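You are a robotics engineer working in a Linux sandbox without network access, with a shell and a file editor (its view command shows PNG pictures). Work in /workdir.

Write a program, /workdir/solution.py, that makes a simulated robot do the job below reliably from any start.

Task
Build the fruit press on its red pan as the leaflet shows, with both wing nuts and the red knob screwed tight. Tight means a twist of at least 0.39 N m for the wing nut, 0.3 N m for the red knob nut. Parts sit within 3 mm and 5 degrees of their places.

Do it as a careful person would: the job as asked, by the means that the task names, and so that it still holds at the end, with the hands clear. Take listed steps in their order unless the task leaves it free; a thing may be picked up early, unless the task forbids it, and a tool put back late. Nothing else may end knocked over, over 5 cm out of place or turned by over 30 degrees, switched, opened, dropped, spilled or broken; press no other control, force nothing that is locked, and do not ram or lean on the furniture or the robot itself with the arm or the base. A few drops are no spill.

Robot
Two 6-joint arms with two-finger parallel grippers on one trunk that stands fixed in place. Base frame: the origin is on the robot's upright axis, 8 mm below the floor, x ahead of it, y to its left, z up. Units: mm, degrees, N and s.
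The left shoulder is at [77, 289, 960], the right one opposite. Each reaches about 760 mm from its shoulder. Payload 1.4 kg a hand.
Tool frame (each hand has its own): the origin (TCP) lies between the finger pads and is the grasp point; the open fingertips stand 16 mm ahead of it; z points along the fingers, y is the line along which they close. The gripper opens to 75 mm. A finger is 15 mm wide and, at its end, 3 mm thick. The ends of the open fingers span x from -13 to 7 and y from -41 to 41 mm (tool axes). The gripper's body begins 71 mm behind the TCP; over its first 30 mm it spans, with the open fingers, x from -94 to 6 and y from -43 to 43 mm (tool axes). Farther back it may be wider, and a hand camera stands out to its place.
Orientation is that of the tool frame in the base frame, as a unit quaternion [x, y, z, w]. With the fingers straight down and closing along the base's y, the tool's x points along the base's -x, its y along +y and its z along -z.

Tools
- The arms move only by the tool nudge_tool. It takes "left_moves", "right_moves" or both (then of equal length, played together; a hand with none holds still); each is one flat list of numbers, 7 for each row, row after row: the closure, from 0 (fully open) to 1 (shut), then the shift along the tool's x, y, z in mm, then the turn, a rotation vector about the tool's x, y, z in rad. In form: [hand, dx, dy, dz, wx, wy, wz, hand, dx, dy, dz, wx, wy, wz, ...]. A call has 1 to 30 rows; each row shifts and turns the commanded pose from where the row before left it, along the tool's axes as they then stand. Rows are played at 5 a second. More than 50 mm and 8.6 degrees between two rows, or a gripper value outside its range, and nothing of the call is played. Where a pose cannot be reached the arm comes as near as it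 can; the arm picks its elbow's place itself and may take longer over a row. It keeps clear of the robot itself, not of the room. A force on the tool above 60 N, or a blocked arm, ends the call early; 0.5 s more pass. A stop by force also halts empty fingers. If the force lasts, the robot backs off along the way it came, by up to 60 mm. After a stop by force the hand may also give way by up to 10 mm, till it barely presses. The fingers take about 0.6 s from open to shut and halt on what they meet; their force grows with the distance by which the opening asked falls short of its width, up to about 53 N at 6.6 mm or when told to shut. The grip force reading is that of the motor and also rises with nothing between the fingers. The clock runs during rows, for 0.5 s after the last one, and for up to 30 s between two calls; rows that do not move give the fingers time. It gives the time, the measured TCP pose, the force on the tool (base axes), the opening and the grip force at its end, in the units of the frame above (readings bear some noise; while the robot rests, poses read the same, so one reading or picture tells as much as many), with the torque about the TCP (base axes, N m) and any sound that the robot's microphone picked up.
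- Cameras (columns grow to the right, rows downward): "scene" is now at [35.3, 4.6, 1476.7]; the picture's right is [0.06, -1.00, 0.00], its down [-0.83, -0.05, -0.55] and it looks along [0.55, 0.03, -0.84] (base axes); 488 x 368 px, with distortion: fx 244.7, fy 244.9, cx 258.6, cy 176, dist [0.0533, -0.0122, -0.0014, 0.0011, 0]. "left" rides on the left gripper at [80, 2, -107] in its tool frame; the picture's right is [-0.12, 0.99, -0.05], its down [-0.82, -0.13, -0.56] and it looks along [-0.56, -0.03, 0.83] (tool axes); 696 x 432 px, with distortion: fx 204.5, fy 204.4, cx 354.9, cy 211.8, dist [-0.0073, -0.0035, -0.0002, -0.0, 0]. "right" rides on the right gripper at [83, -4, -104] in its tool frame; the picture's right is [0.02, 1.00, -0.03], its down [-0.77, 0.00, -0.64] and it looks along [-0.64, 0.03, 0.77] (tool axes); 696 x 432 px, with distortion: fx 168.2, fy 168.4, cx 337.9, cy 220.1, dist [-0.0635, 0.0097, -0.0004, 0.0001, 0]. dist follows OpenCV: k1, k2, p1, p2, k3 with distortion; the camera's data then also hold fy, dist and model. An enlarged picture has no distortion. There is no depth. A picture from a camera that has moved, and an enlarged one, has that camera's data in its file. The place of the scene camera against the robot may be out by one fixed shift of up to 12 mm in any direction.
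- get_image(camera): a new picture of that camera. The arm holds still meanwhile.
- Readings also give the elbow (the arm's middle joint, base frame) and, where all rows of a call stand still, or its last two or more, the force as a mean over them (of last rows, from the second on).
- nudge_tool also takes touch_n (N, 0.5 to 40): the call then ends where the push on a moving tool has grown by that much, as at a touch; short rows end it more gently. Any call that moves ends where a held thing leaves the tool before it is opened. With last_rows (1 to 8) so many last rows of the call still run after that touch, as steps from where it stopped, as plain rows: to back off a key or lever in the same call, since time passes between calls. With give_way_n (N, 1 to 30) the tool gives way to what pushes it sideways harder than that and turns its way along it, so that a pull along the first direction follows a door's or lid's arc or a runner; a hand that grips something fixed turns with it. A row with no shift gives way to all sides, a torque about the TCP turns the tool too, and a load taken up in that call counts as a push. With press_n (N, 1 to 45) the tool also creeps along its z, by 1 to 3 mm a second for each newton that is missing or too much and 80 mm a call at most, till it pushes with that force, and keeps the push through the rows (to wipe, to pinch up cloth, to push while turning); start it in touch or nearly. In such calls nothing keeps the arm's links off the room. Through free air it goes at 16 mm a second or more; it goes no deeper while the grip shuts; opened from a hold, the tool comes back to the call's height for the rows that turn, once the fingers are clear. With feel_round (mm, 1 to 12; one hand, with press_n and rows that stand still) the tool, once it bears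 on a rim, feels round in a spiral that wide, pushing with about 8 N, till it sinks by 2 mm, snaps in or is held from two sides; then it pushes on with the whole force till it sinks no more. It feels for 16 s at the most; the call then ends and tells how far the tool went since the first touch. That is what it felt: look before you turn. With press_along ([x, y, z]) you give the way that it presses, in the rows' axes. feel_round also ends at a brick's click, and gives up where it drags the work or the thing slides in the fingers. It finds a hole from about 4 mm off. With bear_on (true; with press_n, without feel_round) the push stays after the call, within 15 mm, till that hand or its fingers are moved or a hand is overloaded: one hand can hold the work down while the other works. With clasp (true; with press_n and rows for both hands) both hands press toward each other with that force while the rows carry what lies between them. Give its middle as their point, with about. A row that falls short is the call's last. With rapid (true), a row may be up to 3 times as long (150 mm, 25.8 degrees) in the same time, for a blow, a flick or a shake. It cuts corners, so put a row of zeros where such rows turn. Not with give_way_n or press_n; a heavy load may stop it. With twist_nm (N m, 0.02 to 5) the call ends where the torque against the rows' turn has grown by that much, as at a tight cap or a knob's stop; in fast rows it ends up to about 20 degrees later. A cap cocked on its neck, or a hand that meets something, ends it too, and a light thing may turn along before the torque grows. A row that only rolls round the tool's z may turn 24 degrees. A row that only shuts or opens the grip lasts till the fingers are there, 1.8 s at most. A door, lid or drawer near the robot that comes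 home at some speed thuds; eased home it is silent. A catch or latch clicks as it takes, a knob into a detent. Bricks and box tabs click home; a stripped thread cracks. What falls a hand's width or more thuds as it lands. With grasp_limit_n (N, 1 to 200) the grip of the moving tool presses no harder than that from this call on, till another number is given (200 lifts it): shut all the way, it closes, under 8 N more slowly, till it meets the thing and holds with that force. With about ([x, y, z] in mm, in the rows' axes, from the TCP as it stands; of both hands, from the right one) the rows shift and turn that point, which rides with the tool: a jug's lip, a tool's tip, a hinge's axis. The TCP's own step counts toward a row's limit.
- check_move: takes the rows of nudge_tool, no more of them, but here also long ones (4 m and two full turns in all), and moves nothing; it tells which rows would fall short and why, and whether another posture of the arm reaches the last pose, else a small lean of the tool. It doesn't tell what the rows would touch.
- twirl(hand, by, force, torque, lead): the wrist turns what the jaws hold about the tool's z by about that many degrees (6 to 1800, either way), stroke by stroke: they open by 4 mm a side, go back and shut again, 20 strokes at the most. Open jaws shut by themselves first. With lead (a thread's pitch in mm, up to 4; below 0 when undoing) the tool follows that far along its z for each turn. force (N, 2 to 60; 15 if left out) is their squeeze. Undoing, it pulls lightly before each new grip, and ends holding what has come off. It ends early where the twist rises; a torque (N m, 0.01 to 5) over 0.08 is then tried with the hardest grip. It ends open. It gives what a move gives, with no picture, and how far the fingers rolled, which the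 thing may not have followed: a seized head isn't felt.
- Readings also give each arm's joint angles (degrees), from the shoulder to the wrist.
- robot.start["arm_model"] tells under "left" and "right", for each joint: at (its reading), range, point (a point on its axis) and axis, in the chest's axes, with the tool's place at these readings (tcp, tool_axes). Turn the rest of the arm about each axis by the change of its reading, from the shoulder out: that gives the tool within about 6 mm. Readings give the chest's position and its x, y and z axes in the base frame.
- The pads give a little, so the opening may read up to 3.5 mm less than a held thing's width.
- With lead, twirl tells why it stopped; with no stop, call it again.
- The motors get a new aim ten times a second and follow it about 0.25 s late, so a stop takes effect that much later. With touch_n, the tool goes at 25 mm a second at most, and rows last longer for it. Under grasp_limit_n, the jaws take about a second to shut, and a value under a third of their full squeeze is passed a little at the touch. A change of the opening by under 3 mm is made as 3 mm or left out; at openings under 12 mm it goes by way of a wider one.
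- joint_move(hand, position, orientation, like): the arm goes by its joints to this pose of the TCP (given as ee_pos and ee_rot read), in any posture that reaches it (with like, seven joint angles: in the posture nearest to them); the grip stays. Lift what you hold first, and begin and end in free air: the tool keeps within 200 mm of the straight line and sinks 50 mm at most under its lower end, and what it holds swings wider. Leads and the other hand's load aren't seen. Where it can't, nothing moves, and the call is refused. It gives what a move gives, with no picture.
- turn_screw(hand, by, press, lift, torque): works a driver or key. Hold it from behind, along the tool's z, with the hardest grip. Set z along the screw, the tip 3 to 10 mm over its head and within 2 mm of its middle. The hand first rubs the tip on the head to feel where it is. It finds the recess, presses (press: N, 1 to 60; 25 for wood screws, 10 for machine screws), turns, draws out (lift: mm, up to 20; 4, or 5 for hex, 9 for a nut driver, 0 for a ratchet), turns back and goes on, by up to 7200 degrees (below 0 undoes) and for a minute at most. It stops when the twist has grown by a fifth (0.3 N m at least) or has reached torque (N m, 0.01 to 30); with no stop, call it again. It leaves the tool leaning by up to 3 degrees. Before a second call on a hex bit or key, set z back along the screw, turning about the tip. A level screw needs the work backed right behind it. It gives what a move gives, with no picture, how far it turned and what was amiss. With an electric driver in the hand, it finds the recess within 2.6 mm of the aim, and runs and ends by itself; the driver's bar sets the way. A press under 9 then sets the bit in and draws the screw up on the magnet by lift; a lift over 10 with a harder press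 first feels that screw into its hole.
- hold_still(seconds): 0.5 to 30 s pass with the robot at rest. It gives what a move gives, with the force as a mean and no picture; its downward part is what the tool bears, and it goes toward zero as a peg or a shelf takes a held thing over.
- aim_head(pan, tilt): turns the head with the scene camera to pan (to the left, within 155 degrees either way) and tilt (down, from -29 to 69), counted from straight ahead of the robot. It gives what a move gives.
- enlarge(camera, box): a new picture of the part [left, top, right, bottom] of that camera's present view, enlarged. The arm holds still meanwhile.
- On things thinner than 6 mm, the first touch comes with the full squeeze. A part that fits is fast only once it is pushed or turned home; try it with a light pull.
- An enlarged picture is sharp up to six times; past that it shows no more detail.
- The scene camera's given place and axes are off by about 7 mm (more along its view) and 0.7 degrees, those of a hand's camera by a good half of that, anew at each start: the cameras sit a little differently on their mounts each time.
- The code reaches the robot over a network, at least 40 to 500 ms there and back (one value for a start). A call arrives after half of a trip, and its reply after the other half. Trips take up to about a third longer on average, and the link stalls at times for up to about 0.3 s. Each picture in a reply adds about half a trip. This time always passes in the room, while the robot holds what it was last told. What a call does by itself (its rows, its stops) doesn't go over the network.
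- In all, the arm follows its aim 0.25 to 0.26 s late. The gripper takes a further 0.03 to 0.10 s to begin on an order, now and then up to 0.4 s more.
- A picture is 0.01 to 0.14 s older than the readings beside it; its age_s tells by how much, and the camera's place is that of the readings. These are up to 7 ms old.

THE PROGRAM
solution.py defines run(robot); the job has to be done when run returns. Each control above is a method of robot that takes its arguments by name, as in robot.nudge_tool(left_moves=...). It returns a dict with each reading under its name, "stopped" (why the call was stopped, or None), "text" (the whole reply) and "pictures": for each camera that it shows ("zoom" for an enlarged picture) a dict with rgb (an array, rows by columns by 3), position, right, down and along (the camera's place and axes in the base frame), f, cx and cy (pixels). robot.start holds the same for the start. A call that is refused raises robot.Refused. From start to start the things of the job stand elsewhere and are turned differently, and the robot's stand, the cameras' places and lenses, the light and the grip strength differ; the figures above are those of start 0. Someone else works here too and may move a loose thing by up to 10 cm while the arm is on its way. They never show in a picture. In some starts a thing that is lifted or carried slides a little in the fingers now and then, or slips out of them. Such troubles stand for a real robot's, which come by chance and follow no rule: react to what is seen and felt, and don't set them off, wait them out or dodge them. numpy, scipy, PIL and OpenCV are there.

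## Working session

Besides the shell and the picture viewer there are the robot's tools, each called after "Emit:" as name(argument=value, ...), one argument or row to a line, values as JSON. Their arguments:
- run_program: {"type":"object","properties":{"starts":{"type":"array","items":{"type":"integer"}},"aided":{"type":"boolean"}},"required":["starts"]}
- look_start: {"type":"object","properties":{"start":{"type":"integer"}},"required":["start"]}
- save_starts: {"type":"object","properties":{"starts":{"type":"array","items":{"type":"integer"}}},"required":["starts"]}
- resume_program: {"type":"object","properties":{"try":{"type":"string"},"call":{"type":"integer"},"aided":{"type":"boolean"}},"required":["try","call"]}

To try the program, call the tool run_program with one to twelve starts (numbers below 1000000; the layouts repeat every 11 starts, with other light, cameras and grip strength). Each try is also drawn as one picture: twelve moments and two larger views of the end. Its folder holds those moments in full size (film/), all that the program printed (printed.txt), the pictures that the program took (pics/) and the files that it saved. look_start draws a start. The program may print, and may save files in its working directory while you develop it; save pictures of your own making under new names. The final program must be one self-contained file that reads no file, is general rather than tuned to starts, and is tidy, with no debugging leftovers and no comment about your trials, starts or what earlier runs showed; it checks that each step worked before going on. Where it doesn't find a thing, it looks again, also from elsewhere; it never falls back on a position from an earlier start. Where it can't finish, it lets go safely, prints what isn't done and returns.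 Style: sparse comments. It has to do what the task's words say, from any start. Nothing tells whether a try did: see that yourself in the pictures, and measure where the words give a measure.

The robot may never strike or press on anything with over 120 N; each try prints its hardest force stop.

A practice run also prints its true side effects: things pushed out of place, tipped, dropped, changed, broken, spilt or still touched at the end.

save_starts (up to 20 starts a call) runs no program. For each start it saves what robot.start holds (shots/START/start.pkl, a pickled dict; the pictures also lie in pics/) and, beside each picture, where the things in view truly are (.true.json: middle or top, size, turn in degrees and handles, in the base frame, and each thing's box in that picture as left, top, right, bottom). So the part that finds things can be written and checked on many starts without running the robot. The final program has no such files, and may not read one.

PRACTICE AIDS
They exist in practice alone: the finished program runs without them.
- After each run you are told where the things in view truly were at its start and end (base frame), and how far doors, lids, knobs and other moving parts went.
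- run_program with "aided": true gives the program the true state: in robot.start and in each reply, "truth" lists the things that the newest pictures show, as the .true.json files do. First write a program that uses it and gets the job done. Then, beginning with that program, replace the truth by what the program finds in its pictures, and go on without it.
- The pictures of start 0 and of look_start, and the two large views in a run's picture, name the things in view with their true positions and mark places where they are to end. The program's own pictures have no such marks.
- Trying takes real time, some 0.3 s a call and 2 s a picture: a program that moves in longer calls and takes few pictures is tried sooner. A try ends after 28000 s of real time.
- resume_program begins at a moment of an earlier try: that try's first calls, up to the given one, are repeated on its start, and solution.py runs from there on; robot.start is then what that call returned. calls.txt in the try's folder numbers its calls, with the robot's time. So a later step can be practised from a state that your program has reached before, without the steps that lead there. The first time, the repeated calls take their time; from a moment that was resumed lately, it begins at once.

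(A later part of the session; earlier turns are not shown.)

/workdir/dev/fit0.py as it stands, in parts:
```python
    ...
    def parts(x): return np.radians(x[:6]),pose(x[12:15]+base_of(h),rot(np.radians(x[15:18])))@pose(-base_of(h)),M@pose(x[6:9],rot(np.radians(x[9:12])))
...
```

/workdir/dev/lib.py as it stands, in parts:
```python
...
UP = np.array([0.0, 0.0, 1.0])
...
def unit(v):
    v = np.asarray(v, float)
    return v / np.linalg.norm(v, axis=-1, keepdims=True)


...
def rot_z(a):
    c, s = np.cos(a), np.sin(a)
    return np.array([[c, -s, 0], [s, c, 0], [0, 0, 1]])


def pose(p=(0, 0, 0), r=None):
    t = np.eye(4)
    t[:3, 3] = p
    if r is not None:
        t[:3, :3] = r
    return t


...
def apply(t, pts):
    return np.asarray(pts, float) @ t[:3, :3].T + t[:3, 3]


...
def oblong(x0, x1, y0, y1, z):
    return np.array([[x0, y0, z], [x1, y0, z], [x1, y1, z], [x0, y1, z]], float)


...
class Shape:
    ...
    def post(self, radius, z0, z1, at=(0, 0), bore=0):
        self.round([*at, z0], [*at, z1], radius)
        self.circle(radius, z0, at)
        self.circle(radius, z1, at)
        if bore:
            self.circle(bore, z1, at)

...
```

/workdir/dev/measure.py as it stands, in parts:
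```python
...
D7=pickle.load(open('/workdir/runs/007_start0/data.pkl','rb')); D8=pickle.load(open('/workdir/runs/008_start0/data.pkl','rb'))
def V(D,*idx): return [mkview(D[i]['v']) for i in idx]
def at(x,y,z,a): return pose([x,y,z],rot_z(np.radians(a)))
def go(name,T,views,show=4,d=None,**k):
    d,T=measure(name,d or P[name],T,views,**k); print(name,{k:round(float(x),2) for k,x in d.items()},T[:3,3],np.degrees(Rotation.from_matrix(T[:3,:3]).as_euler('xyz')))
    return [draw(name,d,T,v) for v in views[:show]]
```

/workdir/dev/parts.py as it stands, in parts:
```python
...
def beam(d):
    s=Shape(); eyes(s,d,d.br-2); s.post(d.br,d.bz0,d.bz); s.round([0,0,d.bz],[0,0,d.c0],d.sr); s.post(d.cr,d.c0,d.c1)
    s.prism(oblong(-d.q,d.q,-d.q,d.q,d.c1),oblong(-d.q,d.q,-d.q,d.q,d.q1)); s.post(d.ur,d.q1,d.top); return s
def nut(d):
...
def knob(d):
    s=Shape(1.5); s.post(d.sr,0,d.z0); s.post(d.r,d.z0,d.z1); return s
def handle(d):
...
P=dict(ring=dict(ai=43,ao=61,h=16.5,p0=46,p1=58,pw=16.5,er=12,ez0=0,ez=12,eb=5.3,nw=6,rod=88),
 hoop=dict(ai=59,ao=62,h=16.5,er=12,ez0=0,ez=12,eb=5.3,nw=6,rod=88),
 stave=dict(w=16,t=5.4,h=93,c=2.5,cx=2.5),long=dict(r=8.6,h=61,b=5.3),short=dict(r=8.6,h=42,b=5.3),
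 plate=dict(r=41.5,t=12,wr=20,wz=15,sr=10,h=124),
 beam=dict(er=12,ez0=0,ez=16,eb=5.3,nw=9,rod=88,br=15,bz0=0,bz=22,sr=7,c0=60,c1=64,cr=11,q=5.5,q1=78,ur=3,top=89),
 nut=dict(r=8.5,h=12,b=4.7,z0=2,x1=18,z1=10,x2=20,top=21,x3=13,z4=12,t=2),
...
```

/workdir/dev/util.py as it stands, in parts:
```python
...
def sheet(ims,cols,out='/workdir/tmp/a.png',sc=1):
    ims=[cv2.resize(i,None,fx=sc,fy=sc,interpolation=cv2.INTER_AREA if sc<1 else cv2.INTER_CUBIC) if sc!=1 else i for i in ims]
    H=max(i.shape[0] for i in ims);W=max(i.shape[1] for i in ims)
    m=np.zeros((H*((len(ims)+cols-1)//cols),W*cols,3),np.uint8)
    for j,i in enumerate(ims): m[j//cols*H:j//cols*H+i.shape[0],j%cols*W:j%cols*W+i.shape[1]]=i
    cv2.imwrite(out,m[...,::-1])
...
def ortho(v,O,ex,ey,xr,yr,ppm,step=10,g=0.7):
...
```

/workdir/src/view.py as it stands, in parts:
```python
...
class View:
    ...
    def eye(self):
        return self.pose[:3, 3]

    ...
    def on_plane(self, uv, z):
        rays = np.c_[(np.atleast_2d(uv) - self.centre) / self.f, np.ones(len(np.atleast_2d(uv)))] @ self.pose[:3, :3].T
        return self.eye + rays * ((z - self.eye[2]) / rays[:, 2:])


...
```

View /workdir/tmp/a.png

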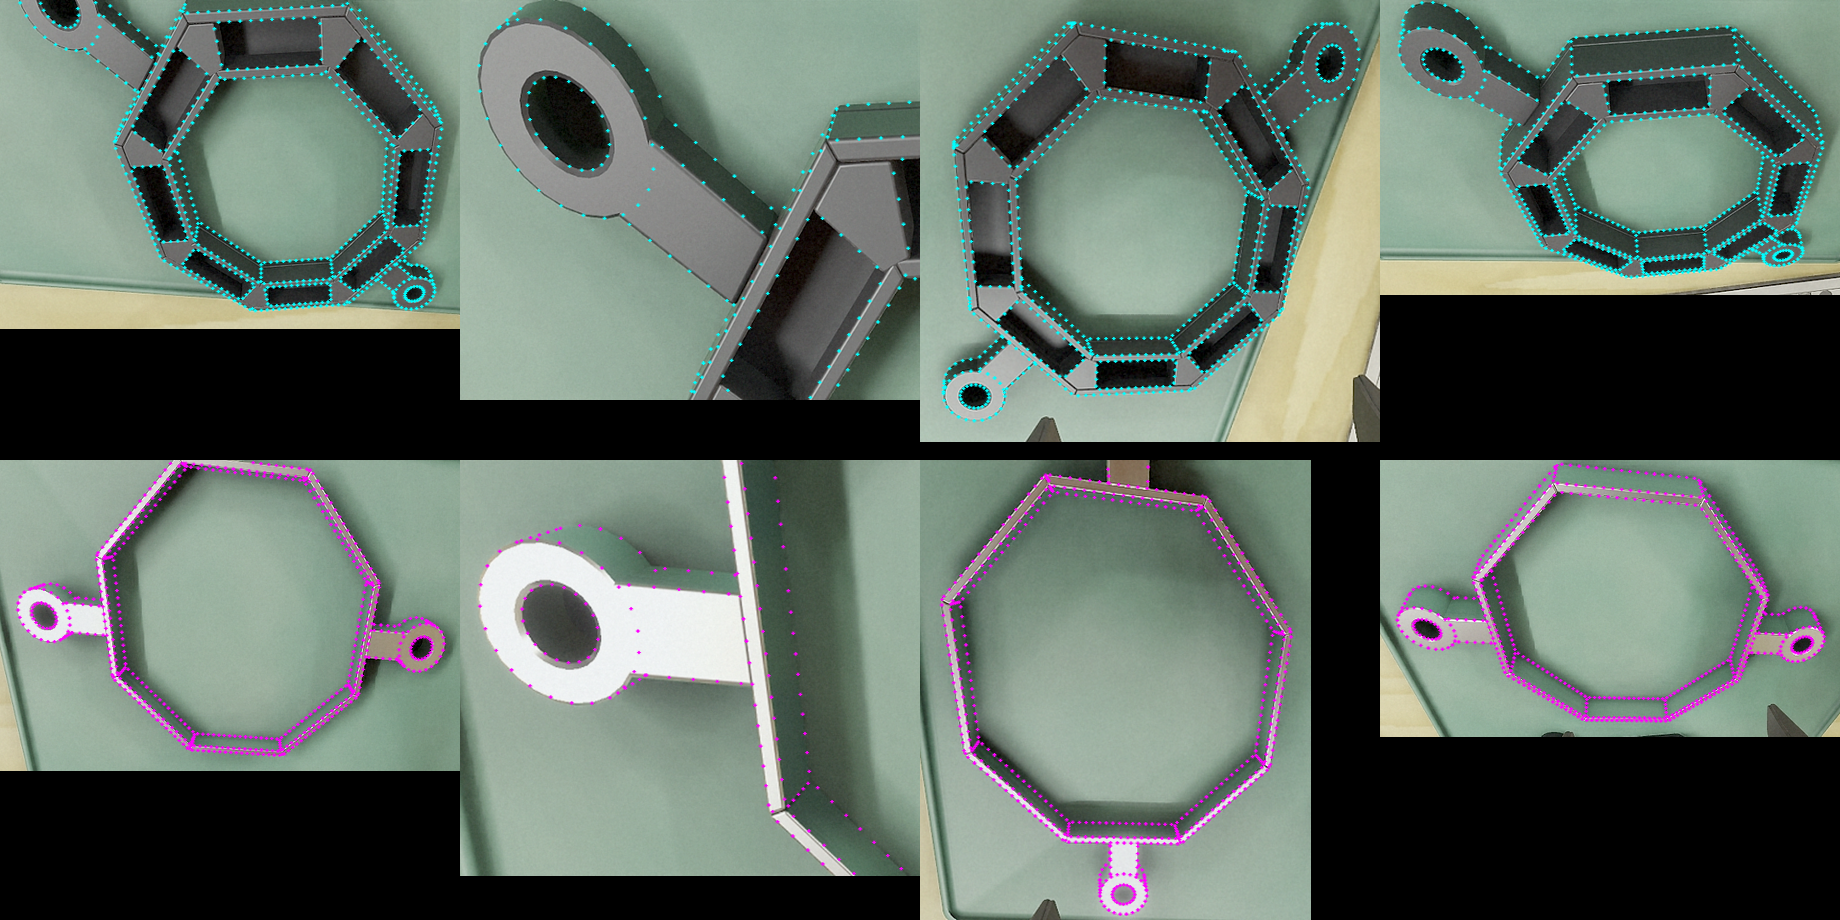

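```bash
cd /workdir && cat > tmp/g.py <<'E'
import sys; sys.path.insert(0,'/workdir/dev')
from measure import *
def tri(*obs):
    A=np.zeros((3,3));b=np.zeros(3)
    for i,uv in obs:
        v=V(D8,i)[0]; k=i-23 if i<41 else i-41; uv=(np.array(uv)-[557*(k%3),347*(k//3)])/.8
        d=unit(v.on_plane(uv,0)[0]-v.eye); M=np.eye(3)-np.outer(d,d); A+=M; b+=M@v.eye
    return np.linalg.solve(A,b)
nut=tri((23,(294,166)),(25,(1420,168)),(26,(285,514))); w1=tri((23,(204,80)),(26,(180,583))); w2=tri((23,(373,274)),(26,(408,565)))
eL=tri((24,(851,163)),(31,(1403,846))); eR=tri((30,(853,849)),(34,(1408,1206))); st=tri((35,(293,1676)),(37,(1406,1670)))
rl=tri((38,(329,2005)),(40,(1438,2021))); print(nut,w1,w2,eL,eR,st,rl)
ims=[]
def side(i,O,xr,yr,ppm,ex=None,step=5):
    v=V(D8,i)[0]
    if ex is None: ex=unit(np.cross(np.array(O)-v.eye,UP))
    ims.append(ortho(v,O,ex,UP,xr,yr,ppm,step))
side(26,nut,(-28,28),(-22,22),10,unit((w1-w2)*[1,1,0]))
mid=(eL+eR)/2
side(35,st,(-28,28),(-42,4),10); side(37,st,(-28,28),(-42,4),10); side(36,mid,(-50,50),(-25,75),5.5,unit(eL-eR))
side(38,rl,(-28,28),(-42,4),10)
k=tri((27,(843,545)),(32,(275,1200))); print(k); side(27,k,(-28,28),(-30,14),10)
sheet(ims,3)
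E
time python3 tmp/g.py
```

```text
[301.21 137.26 765.45] [284.52 134.23 775.82] [318.71 137.62 775.05] [361.5  140.58 773.88] [384.32 -35.01 773.14] [374.1   51.51 851.64] [582.75 168.39 924.71]
[305.17  43.71 771.45]
real	0m0.547s
user	0m0.601s
sys	0m0.162s
```

View /workdir/tmp/a.png

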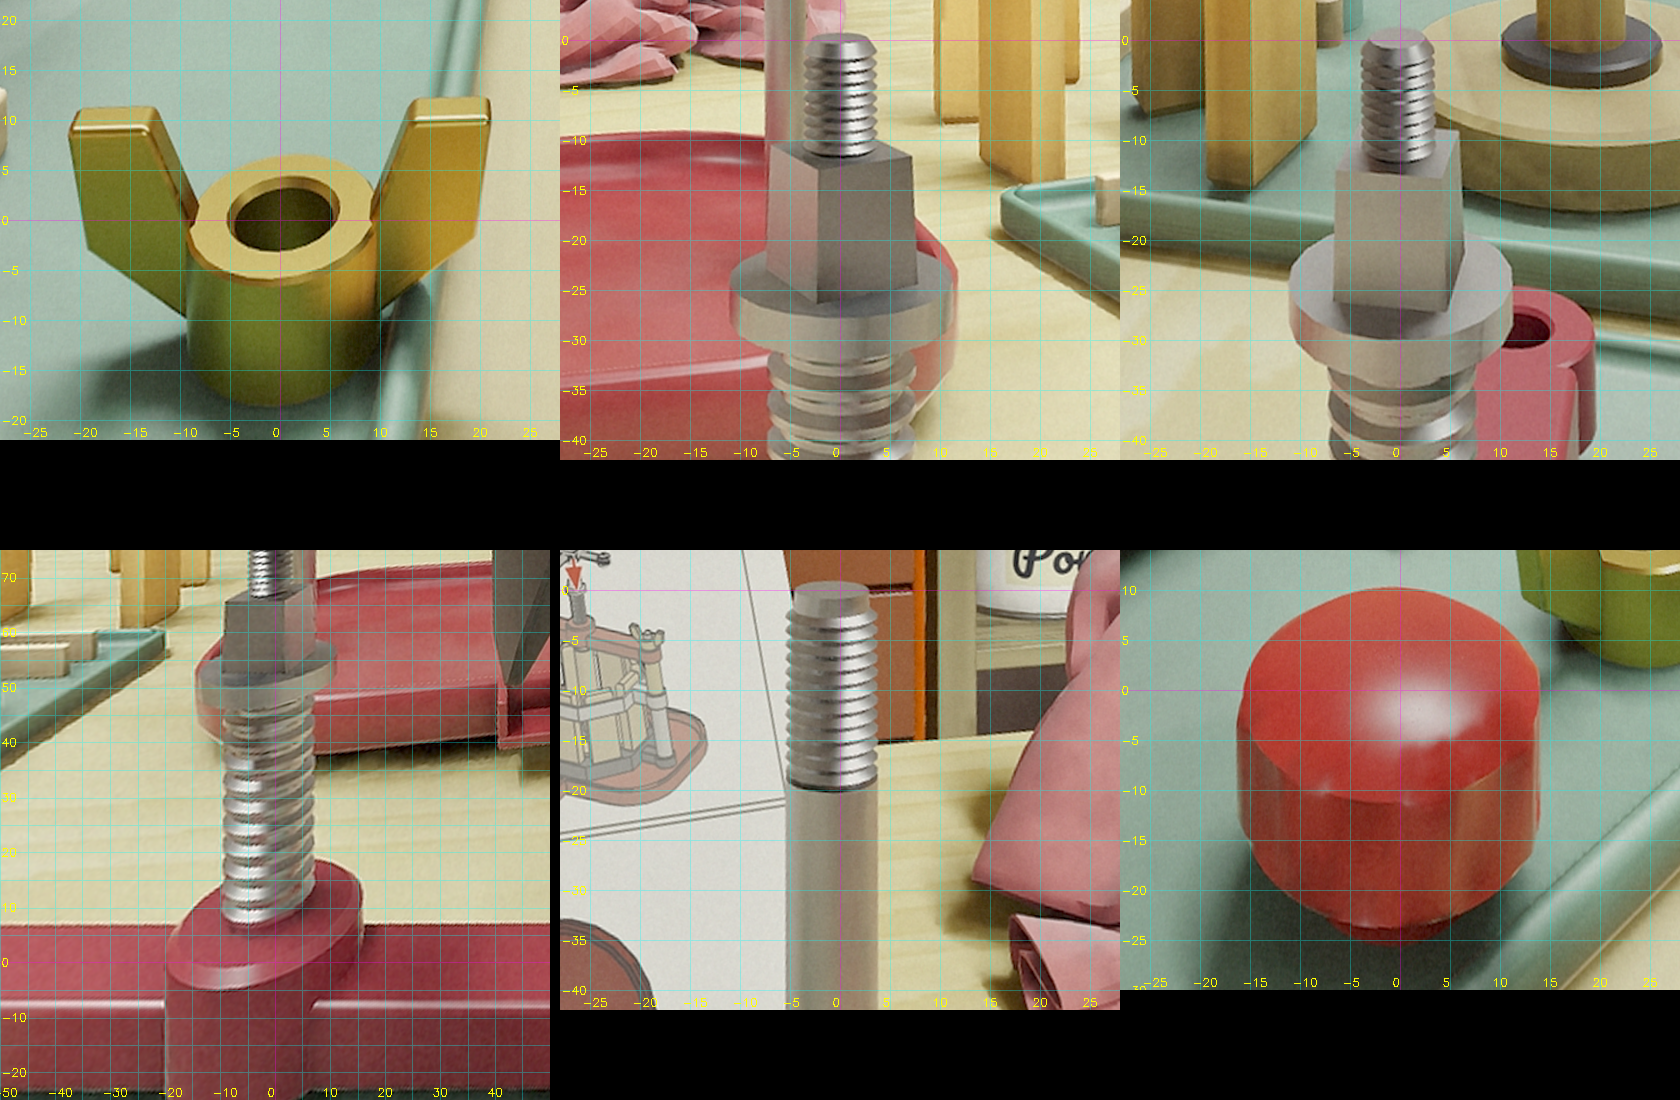

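```bash
cd /workdir && python3 - <<'E'
s=open('dev/parts.py').read()
s=s.replace("oblong(-d.q,d.q,-d.q,d.q,d.q1))","oblong(-d.qt,d.qt,-d.qt,d.qt,d.q1))").replace("s.post(d.sr,0,d.z0); s.post(d.r,d.z0,d.z1)","s.post(d.sr,0,d.z0); s.post(d.r,d.z0,d.z1)")
s+="""
P['beam'].update(er=11.3,ez=14.4,br=15.5,bz=20.6,c0=63.5,c1=67.8,cr=11.2,q=5.7,qt=5.2,q1=81.3,ur=3.6,top=92.3,rod=88.6,sr=7.2)
P['nut'].update(r=9.3,h=12.4,b=4.8,z0=4,x1=19.5,z1=11.5,x2=21,top=22.7,x3=13,z4=12.4,t=2)
P['knob'].update(sr=8,z0=5,r=15,z1=17)
"""
open('dev/parts.py','w').write(s)
E
cat > tmp/g.py <<'E'
import sys; sys.path.insert(0,'/workdir/dev')
from measure import *
W=(2,1.4,1,1,.8,.7,.6,.5,.4,.3)
ps=(5,5,5,.006,.006,.2)
ims=go('nut',at(301.3,136.3,753,5.7),V(D8,23,25,26),widths=W,free=1,posesig=ps,show=3)
ims+=go('nut',at(312,-6,753,-100),V(D8,28,33),posesig=ps,show=1)
ims+=go('knob',at(305.2,43.7,753,0),V(D8,27,32,29,36),widths=W,free=1.4,posesig=ps,show=2)
ims+=go('beam',at(372.9,52.6,759.2,97.4),V(D8,24,36,35,37,31,29,30,34)+V(D8,22),widths=W,free=1,fixed=['ez0'],show=6)
sheet(ims,4)
E
time python3 tmp/g.py
```

```text
nut {'r': 9.31, 'h': 11.95, 'b': 5.67, 'z0': 2.94, 'x1': 19.21, 'z1': 10.24, 'x2': 20.95, 'top': 21.78, 'x3': 12.89, 'z4': 12.5, 't': 2.05} [301.39 136.33 753.51] [0.47 0.54 7.01]
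nut {'r': 9.55, 'h': 11.6, 'b': 4.93, 'z0': 3.56, 'x1': 19.03, 'z1': 9.89, 'x2': 20.98, 'top': 22.19, 'x3': 13.03, 'z4': 12.04, 't': 2.11} [313.1   -5.87 752.14] [ -0.95  -0.24 -91.68]
knob {'sr': 15.07, 'z0': -0.05, 'r': 14.98, 'z1': 11.01} [306.5   43.14 759.98] [0.26 0.44 0.1 ]
beam {'er': 12.03, 'ez0': 0.0, 'ez': 13.67, 'eb': 5.15, 'nw': 9.79, 'rod': 88.39, 'br': 15.73, 'bz0': 0.11, 'bz': 21.68, 'sr': 7.24, 'c0': 64.43, 'c1': 68.25, 'cr': 11.03, 'q': 5.54, 'q1': 80.95, 'ur': 2.95, 'top': 91.9, 'qt': 5.26} [372.81  52.49 760.  ] [ 0.93 -0.25 97.34]
real	0m5.644s
user	0m8.925s
sys	0m0.348s
```

View /workdir/tmp/a.png

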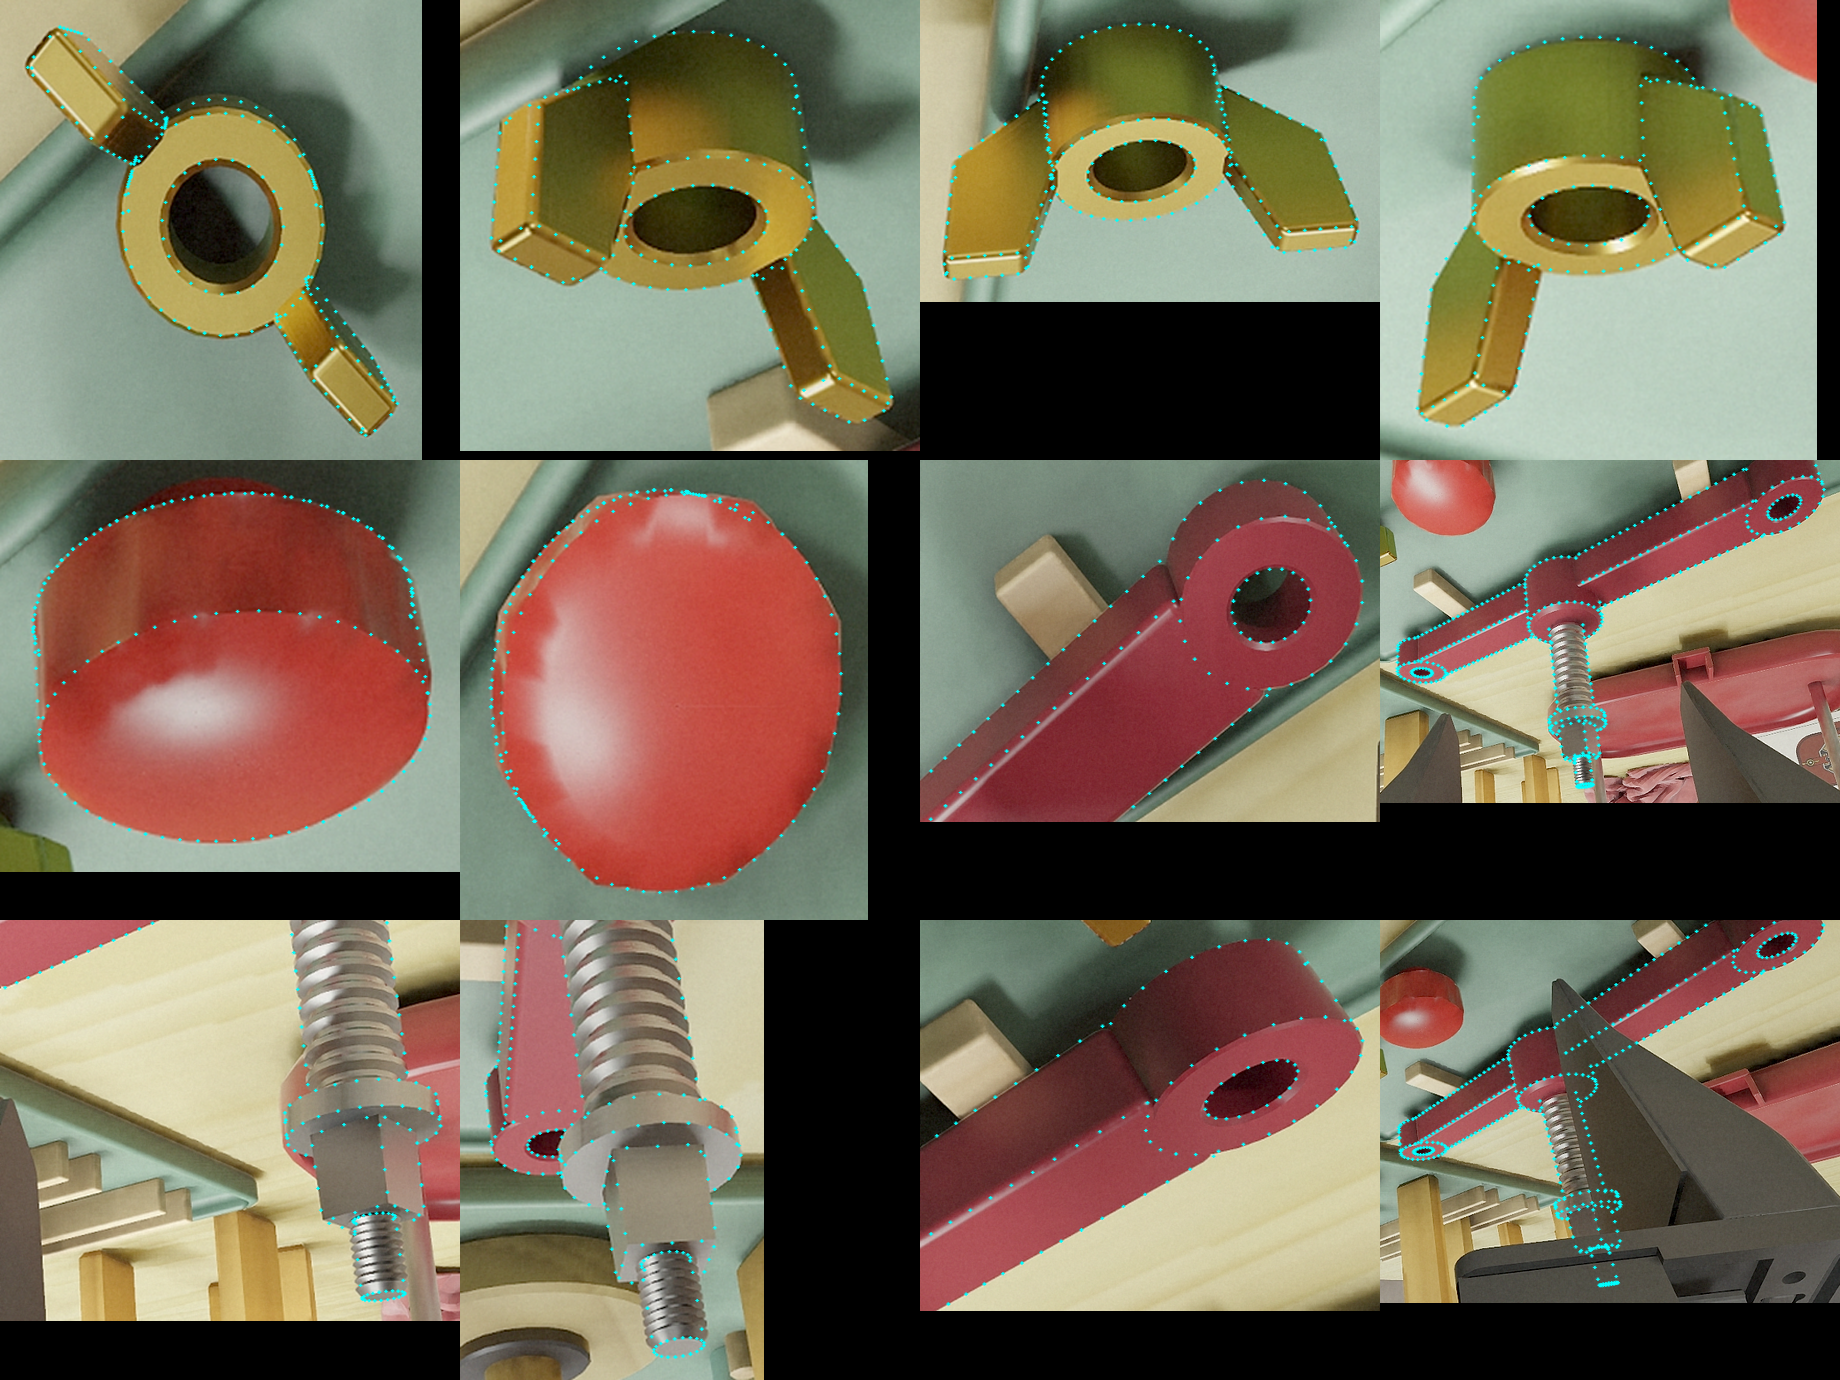

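```bash
cd /workdir && cat > tmp/g.py <<'E'
import sys; sys.path.insert(0,'/workdir/dev')
from measure import *
W=(2,1.4,1,1,.8,.7,.6,.5,.4,.3)
ps=(8,8,3,.01,.01,.2)
v=V(D8,22)[0]
P['pan'].update(rod=88.6,rr=4.6,top=170,th=151)
ims=go('pan',at(573.5,80.5,754.7,84),V(D8,41,42,22,38,39,40)+V(D8,2,3,4,6,7,8),widths=(5,4,3,3,2,2,2,1.4,1.4,1,1,.7,.5,.4),free=3,dsig=6,show=4)
ims+=go('handle',at(378,-286,751,59),V(D8,44,45,46,47,22),posesig=ps,show=4,free=1)
ims+=go('plate',at(405,-160,751,0),V(D8,49,50,22)+V(D7,80,86,92),posesig=ps,show=2,free=1.4)
ims+=go('short',at(474,-322,751,0),V(D8,51,53,48,22),posesig=ps,show=1,free=1)
ims+=go('long',at(519,-256,751,0),V(D8,52,54,22)+V(D7,83,89),posesig=ps,show=1,free=1)
ims+=go('stave',at(685,-292,744,127),V(D8,55,56,22),posesig=ps,show=3,free=1)
sheet(ims,4)
E
time python3 tmp/g.py
```

```text
pan {'a': 116.13, 'b': 78.6, 'r': 49.95, 'rim': 7.51, 't': -0.01, 'z0': -5.06, 'rr': 4.58, 'top': 162.37, 'rod': 88.65, 'th': 145.44} [571.08  81.19 760.89] [ 0.9  -0.02 83.43]
handle {'o': 11.86, 'i': 6.35, 'h': 12.37, 'sz': 5.9, 'R': 43.64, 'kr': 7.18, 'sr': 3.21, 'k0': 3.49, 'k1': 10.99, 'tr': 3.59, 'kt': 14.55} [ 380.32 -288.23  750.09] [ 0.99  0.35 56.26]
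plate {'r': 41.99, 't': 13.15, 'wr': 18.32, 'wz': 14.74, 'sr': 10.22, 'h': 121.46} [ 400.28 -158.73  751.11] [0.25 0.76 0.03]
short {'r': 8.72, 'h': 41.38, 'b': 5.12} [ 468.4  -320.71  749.83] [0.21 0.56 0.03]
long {'r': 8.78, 'h': 59.93, 'b': 5.16} [ 513.05 -255.6   749.36] [0.23 0.68 0.  ]
stave {'w': 15.9, 't': 5.56, 'h': 94.09, 'c': 2.85, 'cx': 1.64} [ 680.61 -291.37  740.79] [  0.61  -0.69 127.69]
real	0m7.737s
user	0m10.761s
sys	0m0.364s
```

View /workdir/tmp/a.png

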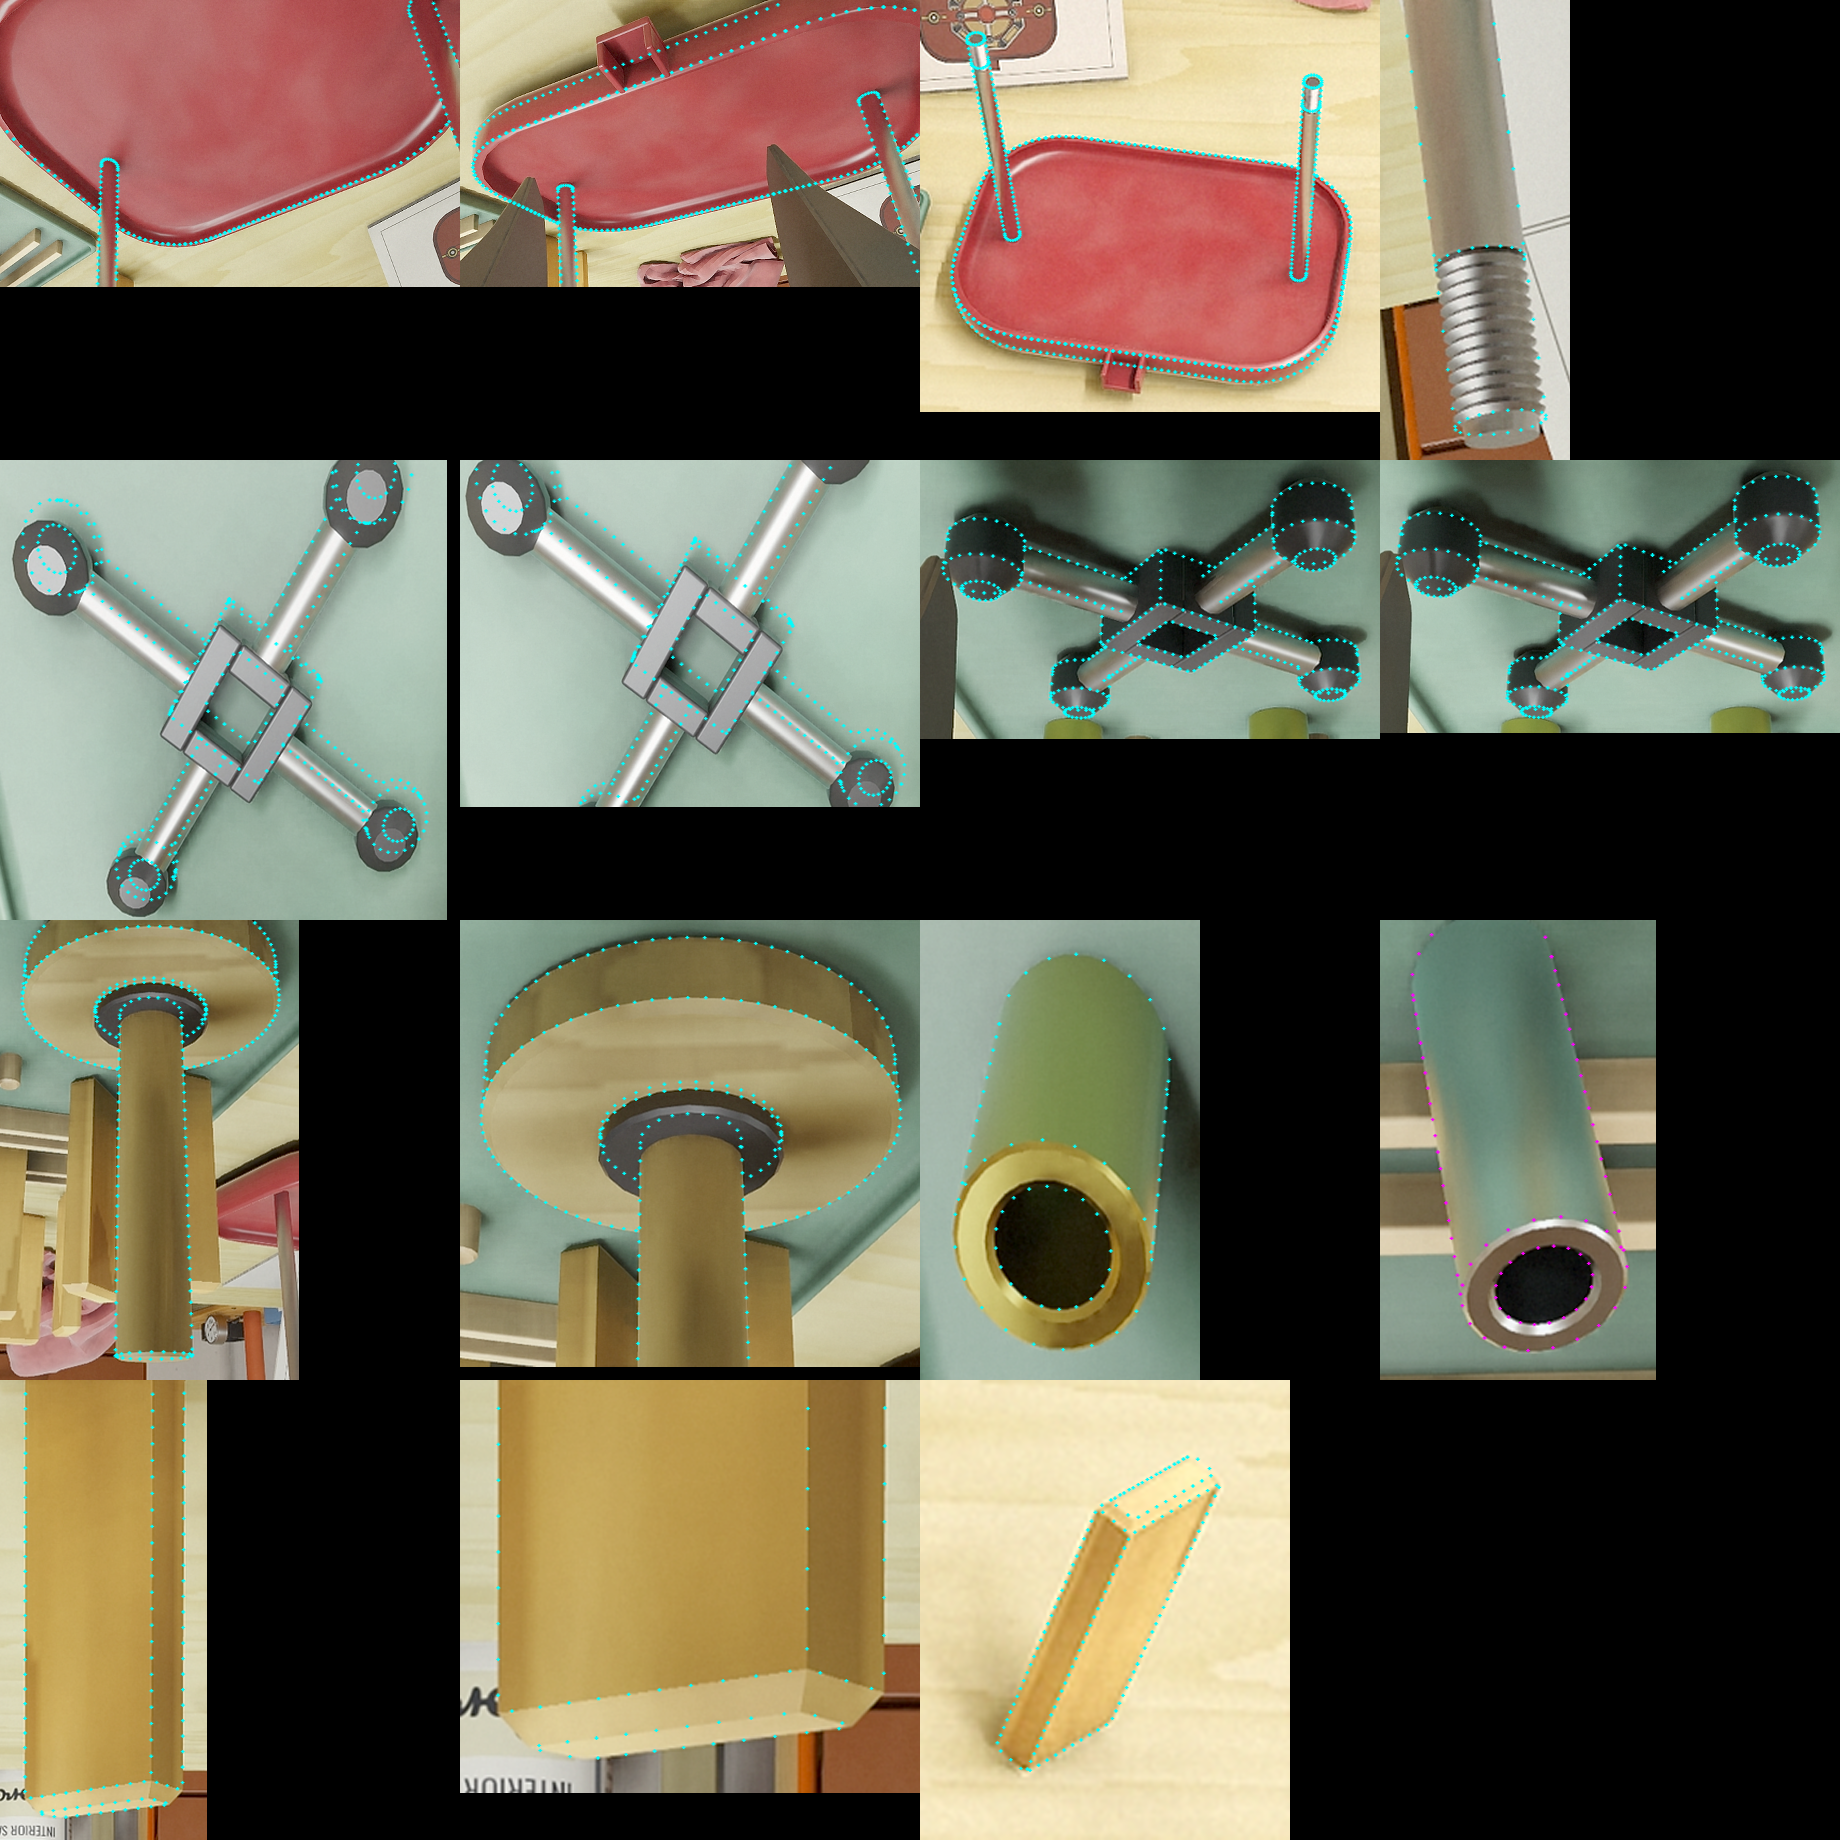

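```bash
cd /workdir && cat > tmp/g.py <<'E'
import sys; sys.path.insert(0,'/workdir/dev')
from measure import *
T=pose([571.08,81.19,760.89],Rotation.from_euler('xyz',[.9,-.02,83.43],degrees=True).as_matrix())
ims=[]
for i,z in [(22,7.5),(41,7.5),(42,7.5)]:
    ims.append(ortho(V(D8,i)[0],apply(T,[0,0,z]),T[:3,0],T[:3,1],(-125,125),(-90,105),3.6))
ims.append(ortho(V(D8,36)[0],apply(T,[0,78.6,0]),T[:3,0],T[:3,2],(-60,60),(-40,40),7.5,5))
sheet(ims,2)
W=(2,1.4,1,1,.8,.7,.6,.5,.4,.3)
ps=(8,8,3,.01,.01,.2)
R=Rotation.from_euler('xyz',[0,.9,0],degrees=True).as_matrix()
P['handle'].update(o=10.5,i=6,h=14.4,sz=7.2,R=43,k0=3.5,k1=11,kt=14.4)
best=[]
for x in (371,374,377):
  for y in (-288,-286): ims=go('handle',pose([x,y,751],R@rot_z(np.radians(57))),V(D8,44,45,46,47,22),posesig=ps,show=4,free=.8)
P['plate'].update(r=41.2,t=12.4,wr=18.5,wz=16.5,h=123.6,sr=10.3)
ims=go('handle',pose([374,-287,751],R@rot_z(np.radians(57))),V(D8,44,45,46,47,22),posesig=ps,show=4,free=.8)
ims+=go('plate',pose([399,-158,751],R),V(D8,49,50,22,30,37),posesig=ps,show=4,free=1)
sheet(ims,4,'tmp/b.png')
E
time python3 tmp/g.py
```

```text
handle {'o': 9.1, 'i': 4.26, 'h': 14.85, 'sz': 7.23, 'R': 42.14, 'kr': 6.75, 'sr': 3.65, 'k0': 5.24, 'k1': 9.35, 'tr': 4.38, 'kt': 14.74} [ 374.19 -288.09  750.09] [ 0.49  0.68 55.91]
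handle {'o': 11.23, 'i': 6.14, 'h': 12.55, 'sz': 2.96, 'R': 43.1, 'kr': 7.02, 'sr': 3.95, 'k0': 0.65, 'k1': 5.87, 'tr': 4.8, 'kt': 11.53} [ 375.76 -286.56  752.85] [ 0.65 -0.48 56.38]
handle {'o': 11.51, 'i': 6.33, 'h': 12.27, 'sz': 5.06, 'R': 43.25, 'kr': 7.1, 'sr': 3.63, 'k0': 0.76, 'k1': 9.76, 'tr': 3.48, 'kt': 12.23} [ 379.56 -288.5   751.9 ] [-1.33  0.55 56.1 ]
handle {'o': 11.51, 'i': 6.59, 'h': 12.34, 'sz': 4.88, 'R': 43.29, 'kr': 7.06, 'sr': 3.35, 'k0': 1.0, 'k1': 9.84, 'tr': 3.23, 'kt': 10.24} [ 379.43 -288.03  751.93] [-0.97  0.4  56.31]
handle {'o': 11.83, 'i': 6.57, 'h': 12.44, 'sz': 6.63, 'R': 43.71, 'kr': 7.16, 'sr': 3.75, 'k0': 3.47, 'k1': 11.05, 'tr': 3.61, 'kt': 14.61} [ 380.9  -288.51  751.25] [ 0.94  0.32 56.25]
handle {'o': 11.68, 'i': 6.59, 'h': 12.28, 'sz': 5.94, 'R': 43.23, 'kr': 7.13, 'sr': 3.22, 'k0': 3.54, 'k1': 10.91, 'tr': 3.6, 'kt': 14.45} [ 379.29 -288.01  751.81] [ 0.89  0.36 56.23]
handle {'o': 11.3, 'i': 6.34, 'h': 12.71, 'sz': 5.12, 'R': 43.23, 'kr': 7.05, 'sr': 3.29, 'k0': 1.73, 'k1': 9.84, 'tr': 3.53, 'kt': 11.69} [ 379.19 -288.08  751.74] [-1.38 -0.03 56.3 ]
plate {'r': 42.11, 't': 13.2, 'wr': 18.39, 'wz': 14.79, 'sr': 10.22, 'h': 122.56} [ 400.68 -159.02  750.46] [-0.01  0.61  0.06]
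real	0m18.115s
user	0m17.894s
sys	0m0.444s
```

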